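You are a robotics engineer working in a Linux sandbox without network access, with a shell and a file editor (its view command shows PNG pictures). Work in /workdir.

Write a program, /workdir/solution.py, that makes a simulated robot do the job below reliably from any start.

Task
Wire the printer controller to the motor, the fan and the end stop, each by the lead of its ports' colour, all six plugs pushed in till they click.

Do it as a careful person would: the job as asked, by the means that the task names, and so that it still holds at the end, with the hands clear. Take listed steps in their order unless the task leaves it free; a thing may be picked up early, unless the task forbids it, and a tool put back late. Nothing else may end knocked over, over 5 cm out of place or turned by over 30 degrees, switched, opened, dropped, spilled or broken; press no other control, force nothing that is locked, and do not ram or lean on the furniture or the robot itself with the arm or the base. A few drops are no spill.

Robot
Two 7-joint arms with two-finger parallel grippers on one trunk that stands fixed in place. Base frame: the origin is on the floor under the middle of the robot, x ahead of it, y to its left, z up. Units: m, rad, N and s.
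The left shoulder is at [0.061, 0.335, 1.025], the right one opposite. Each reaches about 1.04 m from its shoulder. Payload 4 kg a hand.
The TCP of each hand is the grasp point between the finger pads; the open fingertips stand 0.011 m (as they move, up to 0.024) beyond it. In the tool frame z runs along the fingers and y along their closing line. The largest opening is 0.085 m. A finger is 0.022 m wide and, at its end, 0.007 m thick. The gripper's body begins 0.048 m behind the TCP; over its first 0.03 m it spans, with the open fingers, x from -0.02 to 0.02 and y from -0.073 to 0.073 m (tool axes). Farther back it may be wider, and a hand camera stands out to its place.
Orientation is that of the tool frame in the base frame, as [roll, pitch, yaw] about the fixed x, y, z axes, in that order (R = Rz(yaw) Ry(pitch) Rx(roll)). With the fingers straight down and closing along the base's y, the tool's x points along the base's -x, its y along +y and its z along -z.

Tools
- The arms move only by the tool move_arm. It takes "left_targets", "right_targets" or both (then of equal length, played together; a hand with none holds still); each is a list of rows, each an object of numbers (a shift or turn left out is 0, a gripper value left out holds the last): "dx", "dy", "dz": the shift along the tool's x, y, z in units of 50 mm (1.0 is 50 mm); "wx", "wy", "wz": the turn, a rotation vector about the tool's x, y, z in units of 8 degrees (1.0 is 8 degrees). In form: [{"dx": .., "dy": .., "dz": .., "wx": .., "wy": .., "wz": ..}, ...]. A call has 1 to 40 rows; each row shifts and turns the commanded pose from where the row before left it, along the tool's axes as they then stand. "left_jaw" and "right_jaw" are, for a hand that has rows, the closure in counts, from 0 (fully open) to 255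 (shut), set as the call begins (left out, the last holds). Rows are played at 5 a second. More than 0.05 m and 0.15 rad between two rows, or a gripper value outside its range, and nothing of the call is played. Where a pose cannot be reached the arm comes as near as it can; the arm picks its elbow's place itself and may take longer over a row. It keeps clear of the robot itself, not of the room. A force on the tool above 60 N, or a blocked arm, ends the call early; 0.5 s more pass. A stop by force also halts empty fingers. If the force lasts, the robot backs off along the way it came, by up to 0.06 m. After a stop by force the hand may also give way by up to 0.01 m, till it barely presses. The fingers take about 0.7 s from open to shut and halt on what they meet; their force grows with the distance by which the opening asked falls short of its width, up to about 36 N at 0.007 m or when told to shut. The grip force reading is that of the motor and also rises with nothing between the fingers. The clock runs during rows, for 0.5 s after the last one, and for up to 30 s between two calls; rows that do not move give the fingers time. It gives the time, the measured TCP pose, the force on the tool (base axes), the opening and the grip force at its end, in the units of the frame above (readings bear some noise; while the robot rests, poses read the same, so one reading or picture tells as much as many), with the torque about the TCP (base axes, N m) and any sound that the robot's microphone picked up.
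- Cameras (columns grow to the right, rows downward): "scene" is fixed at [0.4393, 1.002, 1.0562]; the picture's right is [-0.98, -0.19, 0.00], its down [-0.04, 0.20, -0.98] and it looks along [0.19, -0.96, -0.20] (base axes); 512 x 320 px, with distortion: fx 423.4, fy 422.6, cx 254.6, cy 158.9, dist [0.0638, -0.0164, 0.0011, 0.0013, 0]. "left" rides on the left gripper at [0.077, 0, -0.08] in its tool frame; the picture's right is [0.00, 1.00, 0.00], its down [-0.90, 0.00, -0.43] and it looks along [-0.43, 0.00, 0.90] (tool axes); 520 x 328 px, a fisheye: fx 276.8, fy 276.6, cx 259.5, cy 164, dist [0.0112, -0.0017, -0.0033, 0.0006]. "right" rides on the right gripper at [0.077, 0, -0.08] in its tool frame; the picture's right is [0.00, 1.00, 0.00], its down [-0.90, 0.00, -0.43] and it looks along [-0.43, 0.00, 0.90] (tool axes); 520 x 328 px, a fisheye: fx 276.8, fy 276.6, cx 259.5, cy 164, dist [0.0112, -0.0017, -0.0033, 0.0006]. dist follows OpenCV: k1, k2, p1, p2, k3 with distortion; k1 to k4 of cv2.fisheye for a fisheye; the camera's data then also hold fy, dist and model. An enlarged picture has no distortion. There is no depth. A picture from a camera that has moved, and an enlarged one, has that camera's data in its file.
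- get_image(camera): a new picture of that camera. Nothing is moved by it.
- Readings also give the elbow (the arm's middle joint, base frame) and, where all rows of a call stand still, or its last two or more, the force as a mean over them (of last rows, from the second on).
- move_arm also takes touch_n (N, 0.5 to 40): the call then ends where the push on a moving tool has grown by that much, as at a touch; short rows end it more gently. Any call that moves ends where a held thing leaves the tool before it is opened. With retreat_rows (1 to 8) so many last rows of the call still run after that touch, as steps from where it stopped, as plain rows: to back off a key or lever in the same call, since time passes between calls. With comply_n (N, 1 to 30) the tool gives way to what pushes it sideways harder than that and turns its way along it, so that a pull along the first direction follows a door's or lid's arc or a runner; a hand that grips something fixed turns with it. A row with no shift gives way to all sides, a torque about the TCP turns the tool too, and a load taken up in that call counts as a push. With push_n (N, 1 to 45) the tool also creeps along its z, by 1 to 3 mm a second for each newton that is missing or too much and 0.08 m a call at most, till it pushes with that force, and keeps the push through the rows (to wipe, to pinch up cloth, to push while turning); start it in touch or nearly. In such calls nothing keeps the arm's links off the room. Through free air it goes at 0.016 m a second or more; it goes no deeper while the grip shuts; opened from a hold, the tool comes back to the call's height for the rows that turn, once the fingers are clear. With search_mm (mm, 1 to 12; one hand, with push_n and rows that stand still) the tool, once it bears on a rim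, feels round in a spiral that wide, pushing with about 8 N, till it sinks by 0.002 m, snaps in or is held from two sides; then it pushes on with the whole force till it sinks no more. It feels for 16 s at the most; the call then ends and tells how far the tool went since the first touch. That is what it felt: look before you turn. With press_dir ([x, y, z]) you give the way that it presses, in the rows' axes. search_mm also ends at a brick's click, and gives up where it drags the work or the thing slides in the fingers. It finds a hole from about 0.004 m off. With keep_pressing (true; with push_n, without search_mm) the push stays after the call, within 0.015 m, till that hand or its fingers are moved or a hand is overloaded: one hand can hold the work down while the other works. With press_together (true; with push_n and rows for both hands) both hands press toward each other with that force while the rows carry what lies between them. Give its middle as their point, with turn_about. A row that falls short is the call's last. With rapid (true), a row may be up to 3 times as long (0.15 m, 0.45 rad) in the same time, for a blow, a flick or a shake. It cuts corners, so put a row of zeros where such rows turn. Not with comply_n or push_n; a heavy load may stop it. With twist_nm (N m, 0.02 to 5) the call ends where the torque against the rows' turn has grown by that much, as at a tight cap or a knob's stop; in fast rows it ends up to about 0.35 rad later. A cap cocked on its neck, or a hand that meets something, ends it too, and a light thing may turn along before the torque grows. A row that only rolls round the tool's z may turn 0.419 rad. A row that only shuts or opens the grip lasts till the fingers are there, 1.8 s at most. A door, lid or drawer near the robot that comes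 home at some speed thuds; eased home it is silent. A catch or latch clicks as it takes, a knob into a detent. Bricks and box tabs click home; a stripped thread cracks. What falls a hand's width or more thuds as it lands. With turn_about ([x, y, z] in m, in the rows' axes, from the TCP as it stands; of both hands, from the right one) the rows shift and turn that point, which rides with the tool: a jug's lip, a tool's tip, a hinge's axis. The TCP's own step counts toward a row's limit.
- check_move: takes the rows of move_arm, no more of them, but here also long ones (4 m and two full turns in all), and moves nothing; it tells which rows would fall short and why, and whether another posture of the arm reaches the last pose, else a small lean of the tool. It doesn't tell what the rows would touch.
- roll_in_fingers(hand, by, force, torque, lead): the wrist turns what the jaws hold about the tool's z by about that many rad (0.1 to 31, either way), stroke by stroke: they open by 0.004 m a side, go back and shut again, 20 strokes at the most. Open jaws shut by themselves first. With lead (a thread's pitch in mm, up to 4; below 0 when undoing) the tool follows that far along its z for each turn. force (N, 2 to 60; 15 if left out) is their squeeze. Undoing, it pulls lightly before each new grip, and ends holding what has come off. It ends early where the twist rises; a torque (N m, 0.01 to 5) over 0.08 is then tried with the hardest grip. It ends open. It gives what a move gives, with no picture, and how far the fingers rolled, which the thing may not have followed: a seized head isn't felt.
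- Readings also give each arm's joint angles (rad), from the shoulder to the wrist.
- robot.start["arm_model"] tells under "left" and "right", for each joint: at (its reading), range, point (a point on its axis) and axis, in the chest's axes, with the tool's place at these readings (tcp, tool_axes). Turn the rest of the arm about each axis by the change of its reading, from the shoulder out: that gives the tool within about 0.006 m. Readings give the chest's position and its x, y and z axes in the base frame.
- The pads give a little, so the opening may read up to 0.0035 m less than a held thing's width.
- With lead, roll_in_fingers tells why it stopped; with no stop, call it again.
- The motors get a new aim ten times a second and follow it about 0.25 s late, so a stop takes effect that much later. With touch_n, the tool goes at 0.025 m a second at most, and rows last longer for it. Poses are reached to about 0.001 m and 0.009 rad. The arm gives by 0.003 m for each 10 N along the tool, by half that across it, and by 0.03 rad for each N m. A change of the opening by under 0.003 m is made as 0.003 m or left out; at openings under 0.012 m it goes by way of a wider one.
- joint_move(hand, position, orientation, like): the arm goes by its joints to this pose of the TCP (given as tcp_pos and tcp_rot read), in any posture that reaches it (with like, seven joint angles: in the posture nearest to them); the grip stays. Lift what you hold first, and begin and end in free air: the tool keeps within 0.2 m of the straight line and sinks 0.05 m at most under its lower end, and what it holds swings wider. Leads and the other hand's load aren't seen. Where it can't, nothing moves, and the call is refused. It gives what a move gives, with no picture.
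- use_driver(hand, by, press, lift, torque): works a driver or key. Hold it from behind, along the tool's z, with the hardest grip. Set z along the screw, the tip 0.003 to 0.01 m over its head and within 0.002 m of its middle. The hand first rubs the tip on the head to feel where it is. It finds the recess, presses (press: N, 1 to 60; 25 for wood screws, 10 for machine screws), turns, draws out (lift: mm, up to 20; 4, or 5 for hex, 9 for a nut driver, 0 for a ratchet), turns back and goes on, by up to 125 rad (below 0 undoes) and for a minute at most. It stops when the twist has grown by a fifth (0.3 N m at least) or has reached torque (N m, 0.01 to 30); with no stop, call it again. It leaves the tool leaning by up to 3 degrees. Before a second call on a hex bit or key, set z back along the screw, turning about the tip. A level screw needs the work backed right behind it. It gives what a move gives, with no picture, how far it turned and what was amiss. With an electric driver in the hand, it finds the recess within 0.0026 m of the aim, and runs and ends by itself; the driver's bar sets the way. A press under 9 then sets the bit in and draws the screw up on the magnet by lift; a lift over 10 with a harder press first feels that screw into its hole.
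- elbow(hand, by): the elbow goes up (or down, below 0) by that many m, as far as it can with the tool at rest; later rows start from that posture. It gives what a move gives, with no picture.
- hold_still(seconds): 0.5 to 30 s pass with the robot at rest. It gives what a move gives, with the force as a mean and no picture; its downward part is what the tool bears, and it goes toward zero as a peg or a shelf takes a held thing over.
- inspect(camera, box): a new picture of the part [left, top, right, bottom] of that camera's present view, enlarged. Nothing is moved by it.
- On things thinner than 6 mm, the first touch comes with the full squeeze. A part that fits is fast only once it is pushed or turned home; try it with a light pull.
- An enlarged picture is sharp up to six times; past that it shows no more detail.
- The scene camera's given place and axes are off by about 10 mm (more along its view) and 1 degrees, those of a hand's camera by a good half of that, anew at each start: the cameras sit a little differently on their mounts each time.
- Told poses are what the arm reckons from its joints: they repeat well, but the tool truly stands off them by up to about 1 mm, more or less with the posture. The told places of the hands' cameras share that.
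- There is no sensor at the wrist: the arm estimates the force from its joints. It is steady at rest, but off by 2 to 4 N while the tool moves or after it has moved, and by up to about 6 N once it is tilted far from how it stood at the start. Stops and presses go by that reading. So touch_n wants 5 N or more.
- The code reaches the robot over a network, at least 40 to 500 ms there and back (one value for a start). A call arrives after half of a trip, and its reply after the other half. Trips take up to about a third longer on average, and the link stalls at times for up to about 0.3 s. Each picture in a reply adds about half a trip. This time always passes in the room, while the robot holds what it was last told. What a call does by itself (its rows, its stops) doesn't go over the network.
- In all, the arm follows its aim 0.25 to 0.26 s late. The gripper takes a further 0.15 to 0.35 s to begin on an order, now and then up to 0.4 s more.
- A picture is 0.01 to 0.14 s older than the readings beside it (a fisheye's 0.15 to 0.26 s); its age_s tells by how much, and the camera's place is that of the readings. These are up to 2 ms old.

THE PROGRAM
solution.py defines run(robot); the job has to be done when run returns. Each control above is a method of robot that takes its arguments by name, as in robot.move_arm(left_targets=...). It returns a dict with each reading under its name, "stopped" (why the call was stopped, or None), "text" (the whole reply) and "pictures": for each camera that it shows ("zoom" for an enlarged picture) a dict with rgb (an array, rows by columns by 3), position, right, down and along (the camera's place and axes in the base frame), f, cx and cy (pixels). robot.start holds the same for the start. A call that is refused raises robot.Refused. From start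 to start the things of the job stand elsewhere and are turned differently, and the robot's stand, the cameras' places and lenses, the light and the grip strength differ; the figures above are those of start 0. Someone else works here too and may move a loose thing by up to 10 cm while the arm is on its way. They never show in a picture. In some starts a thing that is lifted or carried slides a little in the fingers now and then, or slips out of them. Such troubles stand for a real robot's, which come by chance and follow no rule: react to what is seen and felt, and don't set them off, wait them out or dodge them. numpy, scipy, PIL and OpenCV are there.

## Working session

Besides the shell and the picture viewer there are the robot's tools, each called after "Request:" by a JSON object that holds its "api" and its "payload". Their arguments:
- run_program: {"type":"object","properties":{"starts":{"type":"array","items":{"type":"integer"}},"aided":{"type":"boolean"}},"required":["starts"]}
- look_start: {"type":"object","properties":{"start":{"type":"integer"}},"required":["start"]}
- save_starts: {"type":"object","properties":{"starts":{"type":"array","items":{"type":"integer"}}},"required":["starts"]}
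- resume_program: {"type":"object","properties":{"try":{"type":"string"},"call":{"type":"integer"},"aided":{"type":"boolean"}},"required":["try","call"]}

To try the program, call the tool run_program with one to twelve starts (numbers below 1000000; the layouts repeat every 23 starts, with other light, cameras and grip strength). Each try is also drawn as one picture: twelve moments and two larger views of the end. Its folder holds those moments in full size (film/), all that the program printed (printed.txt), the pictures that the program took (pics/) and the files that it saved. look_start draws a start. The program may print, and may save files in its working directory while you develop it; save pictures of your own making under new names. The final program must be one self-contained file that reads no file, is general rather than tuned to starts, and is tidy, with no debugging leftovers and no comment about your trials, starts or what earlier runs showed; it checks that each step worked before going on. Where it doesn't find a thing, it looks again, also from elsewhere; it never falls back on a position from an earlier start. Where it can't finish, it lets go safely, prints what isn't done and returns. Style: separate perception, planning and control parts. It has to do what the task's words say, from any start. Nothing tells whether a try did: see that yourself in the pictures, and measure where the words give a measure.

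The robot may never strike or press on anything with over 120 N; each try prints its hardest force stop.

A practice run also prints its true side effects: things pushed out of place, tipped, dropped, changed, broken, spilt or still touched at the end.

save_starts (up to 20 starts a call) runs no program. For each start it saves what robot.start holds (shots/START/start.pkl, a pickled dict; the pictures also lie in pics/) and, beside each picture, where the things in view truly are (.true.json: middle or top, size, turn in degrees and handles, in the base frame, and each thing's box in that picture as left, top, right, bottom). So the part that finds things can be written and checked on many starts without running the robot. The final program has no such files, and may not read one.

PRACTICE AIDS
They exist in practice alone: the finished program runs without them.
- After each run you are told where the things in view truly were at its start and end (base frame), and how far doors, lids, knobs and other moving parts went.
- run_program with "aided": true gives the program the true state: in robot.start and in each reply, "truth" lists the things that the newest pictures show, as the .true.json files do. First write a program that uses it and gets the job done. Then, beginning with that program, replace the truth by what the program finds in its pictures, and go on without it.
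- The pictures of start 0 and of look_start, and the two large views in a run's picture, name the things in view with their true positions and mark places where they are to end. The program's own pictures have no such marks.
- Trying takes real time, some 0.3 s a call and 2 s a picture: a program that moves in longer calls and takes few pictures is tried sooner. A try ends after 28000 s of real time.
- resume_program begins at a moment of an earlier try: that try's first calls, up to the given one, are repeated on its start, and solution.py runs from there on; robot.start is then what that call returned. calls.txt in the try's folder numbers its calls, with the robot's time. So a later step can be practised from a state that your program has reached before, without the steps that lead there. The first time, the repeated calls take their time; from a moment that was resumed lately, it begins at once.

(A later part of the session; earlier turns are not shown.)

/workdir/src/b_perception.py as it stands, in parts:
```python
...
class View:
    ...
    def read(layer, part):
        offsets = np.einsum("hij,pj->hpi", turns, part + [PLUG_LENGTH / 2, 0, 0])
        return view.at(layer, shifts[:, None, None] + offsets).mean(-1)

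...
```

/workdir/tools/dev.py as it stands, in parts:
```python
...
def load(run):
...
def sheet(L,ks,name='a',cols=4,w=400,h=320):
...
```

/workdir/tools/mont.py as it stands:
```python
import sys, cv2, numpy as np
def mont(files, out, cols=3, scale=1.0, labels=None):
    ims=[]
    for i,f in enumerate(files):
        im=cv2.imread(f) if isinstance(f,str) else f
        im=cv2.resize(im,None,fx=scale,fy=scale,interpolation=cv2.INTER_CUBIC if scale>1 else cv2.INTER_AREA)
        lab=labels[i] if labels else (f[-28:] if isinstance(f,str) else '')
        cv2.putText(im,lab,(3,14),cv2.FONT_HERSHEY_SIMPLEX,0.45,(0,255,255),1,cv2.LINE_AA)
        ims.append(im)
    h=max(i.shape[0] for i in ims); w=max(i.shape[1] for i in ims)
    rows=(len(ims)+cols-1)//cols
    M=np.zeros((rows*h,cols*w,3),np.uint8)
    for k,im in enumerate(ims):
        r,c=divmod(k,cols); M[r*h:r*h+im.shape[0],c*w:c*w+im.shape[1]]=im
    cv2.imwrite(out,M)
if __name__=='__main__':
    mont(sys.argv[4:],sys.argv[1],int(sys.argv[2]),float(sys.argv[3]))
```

View /workdir/runs/016_start13/film.png

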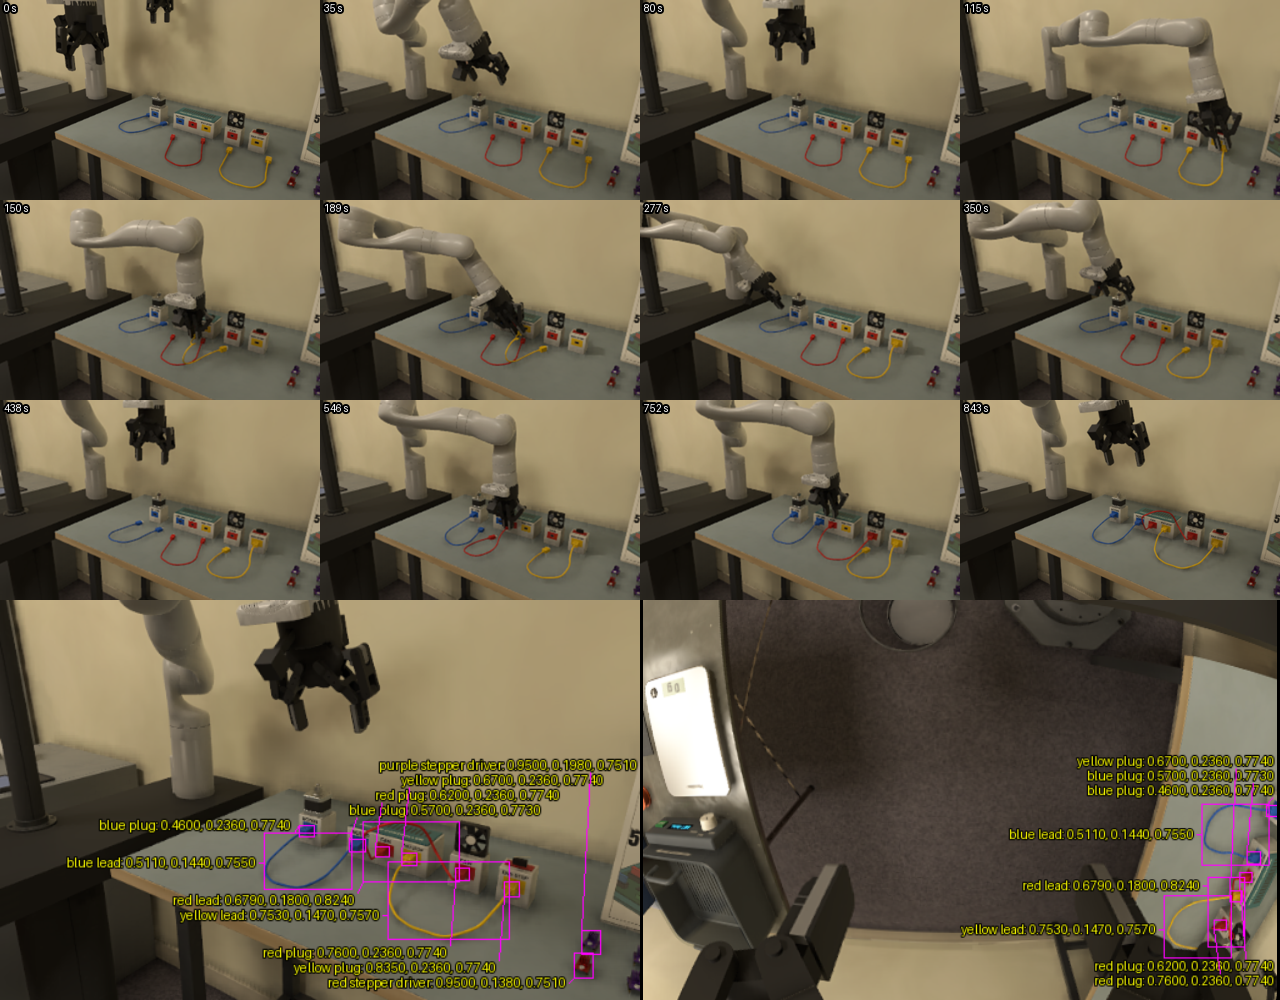

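```bash
cd /workdir && f(){ sed -E 's/ q \[[^]]*\]( e \[[^]]*\])?//; s/^ +//; s/stopped in row ([0-9]+).*/STOP \1/; s/stops so far.*N//' | cut -c1-190; }; awk '/> pick\( Plug\(blue/{n++} n==1' runs/016_start13/out.txt | head -22 | f; echo ....; awk '/> pick\( Plug\(blue/{n++} n==2' runs/016_start13/out.txt | head -16 | f; echo; awk '/> insert\( controller.blue/{n++} n==1' runs/016_start5/out.txt | head -52 | grep -v -E 'inspect|> check_hold|> look_in' | f
```

```text
> pick( Plug(blue <[411.94 294.36 745.6 ] [ 0.  -0.  68.4]> s=0.86) Grip(Style(back 19.0 lean 35 roll -8 gap 2.5 h 0) cost 4.00 stretch 0.323 <[395.96 262.79 768.57] [-170.3   34.6 -106. ]>)
> lower_onto( Grip(Style(back 19.0 lean 35 roll -8 gap 2.5 h 0) cost 4.00 stretch 0.323 <[395.96 262.79 768.57] [-170.3   34.6 -106. ]>) )
#92 t262 move 15 {'left_jaw': 181} <[382.8 243.7 800.8] [-170.2   34.5 -106. ]> F [0.1, -1.8, 1.1] o 24.8
#93 t264 move 10 {'touch_n': 8} <[390.3 253.6 783.6] [-170.2   34.5 -106. ]> F [0.9, -0.6, 0.3] o 24.8
#94 t266 move 5 {'touch_n': 8} <[391.7 256.7 778.6] [-170.2   34.5 -106. ]> F [2.8, 0.1, 0.8] o 24.8
#95 t269 move 6 {'touch_n': 6} <[396.7 261.1 770.2] [-170.7   34.7 -106.7]> F [0.1, -0.3, -1.7] o 24.8
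#96 t270 move 4 {'touch_n': 6} <[396.3 263.1 768. ] [-170.1   34.8 -106. ]> F [0.5, -0.5, 0.4] o 24.8 STOP 3
> close_on( Plug(blue <[411.94 294.36 745.6 ] [ 0.  -0.  68.4]> s=0.86) Grip(Style(back 19.0 lean 35 roll -8 gap 2.5 h 0) cost 4.00 stretch 0.323 <[395.96 262.79 768.57] [-170.3   34.6 -106.
#97 t272 move 6 {'left_jaw': 255} <[396.9 262.8 769.5] [-170.    34.9 -106. ]> F [2.5, -0.2, -0.1] o 1.1  STOP 1
! close_on Setback('the fingers did not close on the blue plug alone')
! pick Setback('the fingers did not close on the blue plug alone')
> recover( )
> let_go( )
#98 t274 move 6 {'left_jaw': 221} <[396.8 262.8 769.6] [-170.1   34.8 -106. ]> F [2.6, -0.2, 0.1] o 11.1 
#99 t277 move 7  <[383.3 243.6 801.2] [-170.1   34.8 -106. ]> F [2.7, 1.1, -3.4] o 11.1 
> check_ports( [controller/blue, motor/blue] )
#100 t282 move 17 {'left_jaw': 0} <[579.9 256.6 884.1] [-179.7    0.1  -90.5]> F [1.0, 1.0, -0.6] o 84.8 
#101 inspect [216, 67, 304, 155]
= locate_in_port(V101 controller/blue ) -> None 0.0s
#102 t285 move 8 {'left_jaw': 0} <[469.7 245.8 920.5] [179.9   0.  -90.5]> F [0.2, 1.6, -0.2] o 84.8 
#103 inspect [215, 69, 303, 157]
= locate_in_port(V103 motor/blue ) -> None 0.0s
....
> pick( Plug(blue <[414.48 298.94 745.6 ] [ 0.  -0.  68.3]> s=0.89) Grip(Style(back 25.0 lean 35 roll -8 gap 2.5 h 0) cost 7.06 stretch 0.324 <[396.23 261.82 768.57] [-170.3   34.6 -106.1]>)
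> lower_onto( Grip(Style(back 25.0 lean 35 roll -8 gap 2.5 h 0) cost 7.06 stretch 0.324 <[396.23 261.82 768.57] [-170.3   34.6 -106.1]>) )
#113 t314 move 15 {'left_jaw': 181} <[382.8 242.6 801.2] [-170.5   34.6 -106.1]> F [0.7, 1.0, 0.2] o 24.3 
#114 t317 move 10 {'touch_n': 8} <[391.  253.3 782.6] [-170.1   35.  -106.4]> F [2.5, -0.3, 0.0] o 24.3 
#115 t319 move 4 {'touch_n': 8} <[393.  256.1 778.4] [-170.5   34.6 -106.1]> F [0.4, -1.0, 0.8] o 24.3 
#116 t321 move 6 {'touch_n': 6} <[394.5 260.4 770.7] [-170.1   34.3 -105.9]> F [1.2, -1.0, 0.3] o 24.3 
#117 t323 move 5 {'touch_n': 6} <[397.8 262.1 767.8] [-170.6   34.5 -106.6]> F [0.3, -2.4, 4.7] o 24.3 
> close_on( Plug(blue <[414.48 298.94 745.6 ] [ 0.  -0.  68.3]> s=0.89) Grip(Style(back 25.0 lean 35 roll -8 gap 2.5 h 0) cost 7.06 stretch 0.324 <[396.23 261.82 768.57] [-170.3   34.6 -106.
#118 t326 move 6 {'left_jaw': 255} <[398.2 262.7 767.2] [-170.    35.  -106.4]> F [0.1, -1.5, 3.6] o 2.7 
! close_on Setback('the fingers did not close on the blue plug alone')
! pick Setback('the fingers did not close on the blue plug alone')
> recover( )
> let_go( )
#119 t329 move 6 {'left_jaw': 216} <[398.2 262.6 767.6] [-170.2   34.9 -106.4]> F [1.5, -0.2, -1.9] o 12.7 
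#120 t332 move 7  <[385.1 243.8 798.2] [-170.2   34.9 -106.4]> F [1.6, 1.8, -2.0] o 12.7 
> check_ports( [controller/blue, motor/blue] )

> insert( controller/blue )
#162 t385 move 9 {'touch_n': 10} <[570.2 159.6 796.6] [-179.7   34.7  -90.2]> F [2.4, 1.1, 1.0] o 18.1
< look_in_hand Plug(blue <[-14.65   0.23  36.61] [-179.9  -34.2 -179.9]> s=1.00)
> push_home( controller/blue feel=False)
#164 t388 move 5 {'touch_n': 12} <[571.  188.4 797. ] [-180.    35.1  -90. ]> F [2.3, -1.2, -0.8] o 18.1
#165 t389 move 5 {'touch_n': 8} <[571.7 194.6 796.7] [179.5  34.8 -90.2]> F [2.0, -1.7, 0.2] o 18.1
#166 t391 move 4 {'touch_n': 8} <[570.9 199.3 796.9] [-179.7   34.6  -89.8]> F [2.3, -2.1, 0.5] o 18.1
#167 t392 move 4 {'touch_n': 8} <[570.1 204.2 796.7] [-179.7   34.6  -89.8]> F [2.7, -1.1, 0.5] o 18.1
#168 t397 move 20 {'touch_n': 21} <[570.  210.6 797.5] [179.9  33.5 -91.2]> F [3.1, -2.4, -0.7] o 18.1 STOP 19
#169 t401 move 19 {'touch_n': 30} <[569.2 211.5 798.9] [179.8  31.6 -92.4]> F [-0.3, -27.6, -0.3] o 18.1
#170 t404 move 9  <[569.8 211.  798.3] [179.7  32.7 -91.5]> F [0.0, -12.2, -0.5] o 18.1
< push_home False
> draw_out( controller/blue )
#171 t408 move 20 {'touch_n': 40} <[570.2 192.9 797.6] [179.9  33.6 -91.2]> F [1.7, 1.9, 1.0] o 18.1
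#172 t410 move 8 {'touch_n': 40} <[570.4 185.1 798.4] [179.7  32.9 -91.3]> F [1.7, 0.0, 0.2] o 18.1
#173 t413 move 8 {'touch_n': 12} <[570.3 159.3 796.5] [-179.9   34.5  -90.1]> F [2.2, 0.1, 0.4] o 18.1
< look_in_hand Plug(blue <[-14.57   0.32  36.71] [-179.9  -34.4 -179.9]> s=1.00)
> push_home( controller/blue feel=True)
#175 t415 move 5 {'touch_n': 12} <[571.4 188.5 797.7] [179.7  34.9 -90.2]> F [2.2, -2.7, -0.2] o 18.1
#176 t417 move 5 {'touch_n': 8} <[570.8 194.1 796.5] [-179.9   34.5  -90. ]> F [1.0, -2.2, 0.1] o 18.1
#177 t418 move 4 {'touch_n': 8} <[571.2 200.1 796.5] [-179.9   34.5  -90. ]> F [0.3, -3.0, -1.4] o 18.1
#178 t420 move 4 {'touch_n': 8} <[570.7 204.2 798. ] [-179.7   35.2  -89.9]> F [2.2, -1.3, -0.6] o 18.1
#179 t437 move 5 {'push_n': 22, 'search_mm': 4, 'press_dir': [-0.82, -0.0, 0.58]} <[568.8 215.1 804.6] [178.8  26.8 -91.5]> F [1.9, -6.8, 2.9] o 18.1 the left tool went since the first touch
#180 t442 move 19 {'touch_n': 30} <[568.5 218.2 807.9] [178.8  25.3 -92.3]> F [-1.7, -27.8, 7.5] o 18.1
#181 t444 move 9  <[569.  217.7 807.5] [178.5  26.5 -91.7]> F [-1.7, -14.2, 7.3] o 18.1
< push_home False
> draw_out( controller/blue )
#182 t449 move 20 {'touch_n': 40} <[569.1 201.7 801.7] [178.8  27.4 -91.1]> F [1.3, 2.0, 0.1] o 18.1
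#183 t451 move 10 {'touch_n': 40} <[570.1 191.7 806.9] [178.7  26.7 -91.6]> F [1.3, 2.3, -1.1] o 18.1
#184 t454 move 9 {'touch_n': 12} <[570.5 159.7 797.4] [180.   34.6 -90.2]> F [1.7, 0.0, -0.2] o 18.1
< look_in_hand Plug(blue <[-12.35   0.18  38.84] [179.8 -41.6 179.9]> s=0.93)
> push_home( controller/blue feel=True)
#186 t456 move 5 {'touch_n': 12} <[570.4 185.8 796.2] [180.   41.4 -90. ]> F [1.6, -1.9, 0.9] o 18.1
#187 t458 move 5 {'touch_n': 8} <[570.8 192.7 795.5] [179.7  41.8 -90.2]> F [1.4, -3.0, 0.8] o 18.1
#188 t460 move 4 {'touch_n': 8} <[571.1 197.5 795.6] [179.6  41.8 -90.2]> F [0.8, -0.9, 0.8] o 18.1
#189 t461 move 4 {'touch_n': 8} <[570.9 201.7 795.7] [179.7  41.8 -90.2]> F [0.8, -1.4, -0.8] o 18.1
#190 t479 move 5 {'push_n': 22, 'search_mm': 4, 'press_dir': [-0.75, -0.0, 0.67]} <[568.7 211.7 800.8] [179.6  40.1 -91.1]> F [-2.9, -8.6, -0.9] o 18.1 the left tool went since the first tou
#191 t483 move 19 {'touch_n': 30} <[570.1 217.7 807.6] [-179.8   39.1  -91.5]> F [-5.8, -28.1, 7.6] o 18.1
#192 t486 move 9  <[570.4 217.3 807.3] [-180.    40.5  -91.1]> F [-3.6, -12.3, 9.0] o 18.1
< push_home False
> draw_out( controller/blue )
#193 t490 move 20 {'touch_n': 40} <[571.7 199.5 801.7] [-179.8   40.8  -90.8]> F [0.8, 1.4, -0.1] o 18.1
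#194 t493 move 9 {'touch_n': 40} <[570.1 190.1 806.7] [-179.8   40.8  -90.8]> F [1.2, -0.5, -0.5] o 18.1
```

```bash
cd /workdir && cat > tools/pushes.py <<'EOF'
import re,sys,glob,numpy as np
for d in sys.argv[1:]:
  for fn in sorted(glob.glob(f'/workdir/runs/{d}*/out.txt')):
    print(fn.split('/')[-2]); L=open(fn).read().split('\n'); held=''
    for i,l in enumerate(L):
        if '< look_in_hand' in l: held=re.sub(r' +',' ',re.search(r'<\[.*',l)[0])
        if '> push_home' in l:
            seq=[]
            for m in L[i+1:]:
                if '< push_home' in m: break
                k=re.search(r"#(\d+) .*?move (\d+) (\{.*\})? ?<\[(.*?)\] \[(.*?)\]> F (\[.*?\])",m)
                if k: seq.append((k[1],k[3] or '',np.array(k[4].split(),float),np.array(k[5].split(),float),np.array(eval(k[6])),'snap' in m,'stopped' in m))
            if len(seq)<5: continue
            p0,r0=seq[3][2],seq[3][3]; B=abs(r0[2]+90)<45
            ax=np.array([[0,1,0],[-1,0,0],[0,0,1]]) if B else np.eye(3)
            s=' | '.join(f"{re.sub(r'[^0-9]','',o)[:2] or '--'}: {' '.join(f'{x:.1f}' for x in ax@(p-p0)-[10.5,0,0])} dp{r[1]-r0[1]:.0f} F{' '.join(f'{x:.0f}' for x in -ax@F)}{' SNAP' if sn else ''}{' stop' if st else ''}" for c,o,p,r,F,sn,st in seq[4:])
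            print(' ',seq[0][0],l.split('(')[1].split()[0][:4]+l.split('/')[1][0],f'r{(r0[0]%360)-180:.0f} l{r0[1]:.0f}',s)
EOF
python3 tools/pushes.py 015 016
```

```text
015_start1
  63 conty r0 l16 21: -0.2 -0.6 -0.1 dp-1 F13 -1 1 SNAP | --: -0.4 -0.6 -0.3 dp-0 F6 1 1
  80 endy r34 l9 21: 0.1 -0.2 0.8 dp-0 F10 -2 -3 SNAP | --: 0.2 -0.2 0.8 dp-0 F7 -2 -3
  108 motob r0 l12 21: 1.0 0.3 1.4 dp-1 F16 -0 -3 SNAP | --: 0.8 0.2 1.1 dp-0 F6 -1 -3
  136 contr r0 l12 21: 0.2 -0.1 0.7 dp-1 F15 -2 -2 SNAP | --: 0.1 -0.2 0.5 dp-0 F7 -0 -1
  160 contb r-0 l12 21: 0.2 -0.4 -0.4 dp-0 F15 -0 -3 SNAP | --: -0.1 -0.4 -0.6 dp0 F6 -1 -2
  185 fan/r r-0 l12 21: 1.3 0.6 -0.1 dp-1 F11 -1 0 SNAP | --: 1.2 0.5 -0.3 dp-0 F6 -0 1
  210 conty r-0 l18 21: -3.5 0.2 0.6 dp-1 F16 -2 -0 | 30: -2.6 0.6 1.8 dp-3 F35 -10 -3 | --: 2.4 0.1 1.1 dp-1 F14 -1 1 SNAP
015_start9
  56 conty r0 l13 21: -3.7 -0.7 0.4 dp-1 F18 -2 -1 | 30: 2.2 -1.3 0.9 dp-3 F30 -6 -2 SNAP | --: 2.1 -0.9 0.2 dp-2 F21 -2 0
  74 endy r35 l10 21: -0.8 0.5 0.1 dp-1 F12 2 3 | 30: 1.9 0.8 0.0 dp-2 F27 4 4 SNAP | --: 1.8 0.5 -0.1 dp-1 F17 4 4
  102 contr r-0 l12 21: 0.7 0.0 0.3 dp-1 F14 0 2 SNAP | --: 0.6 -0.1 0.2 dp-1 F7 0 2
  119 fan/r r34 l10 21: 0.0 0.2 0.6 dp-1 F13 0 1 SNAP | --: -0.1 0.0 0.5 dp-0 F8 1 1
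  147 motob r0 l12 21: 0.7 0.9 1.1 dp-2 F20 -0 1 SNAP | --: 0.4 0.7 0.7 dp-0 F6 -1 2
  174 contb r0 l12 21: 1.2 0.0 0.2 dp-1 F16 1 1 SNAP | --: 1.0 0.0 0.0 dp-1 F7 2 1
  199 contr r-0 l12 21: 1.7 0.6 1.0 dp-1 F13 -2 1 SNAP | --: 1.6 0.5 0.8 dp-1 F6 -2 1
  225 conty r0 l12 21: 1.6 0.6 0.2 dp-1 F13 -1 3 SNAP | --: 1.5 0.5 0.1 dp-0 F7 -1 4
016_start0
  70 motob r0 l1 21: -4.0 -0.4 0.4 dp-0 F5 -2 -1 stop | 30: 5.3 0.2 -0.4 dp-2 F4 -2 -1 SNAP stop
  97 contb r-0 l12 21: 1.4 0.3 0.6 dp-2 F3 -1 -4 SNAP stop
  123 fan/r r-0 l12 21: 0.4 -0.6 0.1 dp-1 F3 -2 -1 SNAP stop
  147 endy r-0 l12 21: 1.7 -1.1 0.7 dp-2 F2 -2 -0 SNAP stop
  171 contr r0 l12 21: 0.4 -0.1 0.9 dp-1 F2 -2 -0 SNAP stop
  196 conty r0 l25 21: -3.2 -0.9 0.4 dp-1 F-0 -1 0 stop | 30: 5.5 -0.6 0.3 dp-2 F5 -3 -2 SNAP stop
016_start13
  56 conty r-0 l11 21: 0.5 1.0 0.7 dp-1 F12 -2 2 SNAP | --: 0.4 0.9 0.6 dp-1 F6 -2 2
  73 endy r34 l10 21: -5.1 0.6 0.4 dp-0 F15 -2 -2 | 30: 1.7 0.7 0.2 dp-1 F26 2 -0 SNAP | --: 1.5 0.4 0.1 dp-1 F17 3 -0
  179 motob r0 l12 21: 0.9 0.0 0.2 dp-1 F19 -3 4 SNAP | --: 0.6 -0.1 -0.3 dp-0 F6 -3 4
  204 contr r0 l12 21: 0.3 0.1 0.8 dp-2 F16 0 2 SNAP | --: 0.1 -0.1 0.6 dp-1 F8 -0 2
  221 fan/r r34 l10 21: -1.9 0.7 0.1 dp-1 F12 1 1 | 30: 2.6 0.8 0.1 dp-2 F27 2 2 SNAP | --: 2.5 0.5 -0.1 dp-1 F16 3 2
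  247 contb r0 l12 21: -4.7 0.5 1.4 dp-2 F2 -1 3 stop | 30: -3.6 0.9 2.1 dp-4 F26 -4 -0 | --: 0.6 0.4 1.2 dp-2 F8 -3 -1 SNAP
  273 contr r0 l18 21: -1.8 0.7 0.2 dp-1 F17 -1 0 | 30: 2.6 0.5 0.7 dp-3 F31 -6 -0 SNAP | --: 2.2 0.4 0.0 dp-1 F20 -3 2
  300 conty r0 l16 21: -3.8 0.9 1.7 dp-1 F22 -2 3 | 30: 1.8 0.8 1.9 dp-2 F29 -5 -0 SNAP | --: 1.5 0.7 1.3 dp-1 F19 -1 0
016_start17
  104 conty r-0 l10 21: -4.0 -0.4 1.8 dp-2 F21 -3 -4 | 30: 2.9 -0.2 1.2 dp-3 F36 -4 -2 SNAP | --: 2.6 -0.4 0.8 dp-2 F18 -3 -2
  122 endy r35 l10 21: -5.7 0.1 0.8 dp-1 F14 -1 -2 | --: -5.9 0.0 0.7 dp-1 F10 -2 -3
  132 endy r35 l10 22: -0.3 1.3 1.0 dp-2 F2 0 -2 SNAP stop
  158 contr r0 l12 21: 0.8 -0.4 0.2 dp-0 F16 0 -3 SNAP | --: 0.6 -0.5 0.0 dp0 F8 -0 -2
  185 motob r-0 l12 21: -3.9 0.4 0.5 dp-1 F3 -1 0 stop | 30: 1.8 0.2 0.5 dp-2 F28 -0 -1 SNAP | --: 1.4 0.2 0.1 dp-1 F8 1 1
  213 contb r0 l4 21: -5.1 0.5 0.2 dp-1 F1 0 -2 stop | 30: 1.1 0.4 1.2 dp-3 F21 -1 -1 SNAP | --: 0.9 0.2 0.8 dp-2 F10 -0 1
  241 fan/r r0 l12 21: -2.5 0.4 0.2 dp-1 F13 -2 -1 | 30: 1.4 0.0 0.3 dp-2 F31 -6 -4 SNAP | --: 1.1 0.1 -0.1 dp-1 F18 -3 -2
  267 conty r0 l12 21: -5.7 -0.7 0.6 dp-1 F19 -1 -4 | 30: 0.7 -0.4 0.7 dp-2 F34 -4 -3 SNAP | --: 0.5 -0.5 0.3 dp-1 F18 -3 -2
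016_start5
  65 conty r0 l6 21: 1.2 0.6 0.7 dp-1 F11 2 -1 SNAP | --: 1.2 0.4 0.5 dp-0 F6 2 -2
  82 endy r34 l10 21: -6.6 0.7 0.6 dp-1 F17 2 -2 | --: -6.8 0.4 0.5 dp-0 F10 2 -2
  92 endy r34 l10 22: 0.7 1.2 1.5 dp-3 F3 1 -0 SNAP stop
  118 contr r-0 l12 21: -2.8 0.1 -0.3 dp-1 F17 3 -4 | 30: 1.9 -0.1 0.2 dp-3 F33 -3 -3 SNAP | --: 1.5 0.1 -0.3 dp-1 F20 3 -3
  136 fan/r r34 l10 21: -3.5 0.1 0.1 dp-1 F16 -3 -2 | 30: 1.4 -0.2 0.0 dp-2 F30 -2 -1 SNAP | --: 1.2 -0.4 -0.2 dp-2 F17 -3 -1
  164 contb r0 l35 21: -4.1 0.1 0.8 dp-1 F2 3 1 stop | 30: -3.2 0.9 2.2 dp-3 F28 -0 0 | --: -3.7 0.3 1.6 dp-2 F12 0 0
  175 contb r0 l35 22: 0.4 1.9 6.6 dp-8 F7 2 -3 | 30: 3.5 2.2 9.9 dp-10 F28 -2 -8 | --: 3.0 1.7 9.5 dp-9 F14 -2 -7
  186 contb r-0 l42 22: -0.5 2.2 5.1 dp-2 F9 -3 1 | 30: 5.5 0.8 11.9 dp-3 F28 -6 -8 | --: 5.1 0.5 11.6 dp-1 F12 -4 -9
  221 contb r0 l12 21: -4.8 0.0 1.1 dp-1 F18 1 -2 | 30: 1.2 0.2 1.4 dp-2 F36 -2 -4 SNAP | --: 0.8 0.3 0.8 dp-1 F18 2 -2
  247 motob r0 l12 21: -4.4 0.4 -0.2 dp-1 F1 -0 -3 stop | 30: 1.6 0.4 0.1 dp-2 F27 -1 0 SNAP | --: 1.4 0.2 -0.2 dp-0 F8 -0 -0
  273 contr r-0 l12 21: -2.4 1.1 1.2 dp-2 F17 2 -1 | 30: 2.1 0.7 1.6 dp-4 F32 -4 -2 SNAP | --: 1.6 0.8 1.1 dp-2 F18 0 -1
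  299 conty r-0 l6 21: 1.0 0.7 0.1 dp-1 F12 0 -1 SNAP | --: 0.8 0.8 0.0 dp-0 F6 -0 -0
```

```bash
cd /workdir && f(){ sed -E 's/ q \[[^]]*\]( e \[[^]]*\])?//; s/^ +//; s/stopped in row ([0-9]+).*/STOP \1/; s/stops so far.*N//' | cut -c1-170; }; awk '/> regrip/{n++} n==1' runs/016_start17/out.txt | head -18 | f; python3 - <<'EOF'
exec(open('/workdir/tools/dev.py').read())
L=load('016_start17'); ks=[k for k in L if 32<k<104]; print(ks); sheet(L,[ks[i] for i in (0,3,4,6,9,10,11,12,13,14,15,16,17,18,19,20) if i<len(ks)])
EOF
```

```text
> regrip( )
> bring_down( to_stay=False)
= free_spot() -> <[727.15 308.13 745.47] [ 0.   0.  89.7]> 0.2s
#63 t159 move 9 {'touch_n': 10} <[726.7 285.9 788.4] [-179.9   -0.2  -90.2]> F [0.4, -0.2, 2.6] o 16.5
#64 t160 move 3 {'touch_n': 10} <[727.3 292.4 787.3] [-179.9   -0.2  -90.2]> F [0.6, -0.7, -0.4] o 16.5
> lower_load( )
#65 t162 move 9 {'touch_n': 7} <[727.3 291.9 775. ] [-179.9   -0.3  -90.2]> F [0.2, 0.8, 2.5] o 16.5 STOP 8
< bring_down <[727.15 308.13 745.47] [ 0.   0.  89.7]>
#66 t165 move 6 {'left_jaw': 190} <[727.3 291.9 775. ] [-179.9   -0.3  -90.2]> F [0.2, 0.9, 1.8] o 22.0
#67 inspect [222, 173, 310, 288]
= locate_released() -> Plug(yellow <[725.53 307.58 745.62] [ 0.1  4.8 93.8]> s=0.96) 0.5s
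#68 t168 move 10 {'touch_n': 7} <[727.2 286.6 776.6] [-179.8   12.2  -90.2]> F [1.9, 0.4, 2.9] o 22.5 STOP 7
> close_on( Plug(yellow <[727.15 307.57 745.47] [ 0.   0.  89.7]> s=0.00) Grip(Style(back 16.5 lean 12 roll 0 gap 3.0 h 1) cost 0.00 stretch 0.677 <[727.05 286.55 766.73]
#69 t171 move 6 {'left_jaw': 255} <[727.2 286.5 776.3] [-179.8   12.2  -90.2]> F [0.2, 1.9, 1.0] o 0.0
! close_on Setback('the fingers did not close on the yellow plug alone')
! regrip Setback('the fingers did not close on the yellow plug alone')
> recover( )
> let_go( )
[33, 35, 37, 38, 49, 51, 53, 55, 67, 73, 75, 77, 79, 81, 83, 85, 91, 97, 100, 103]
```

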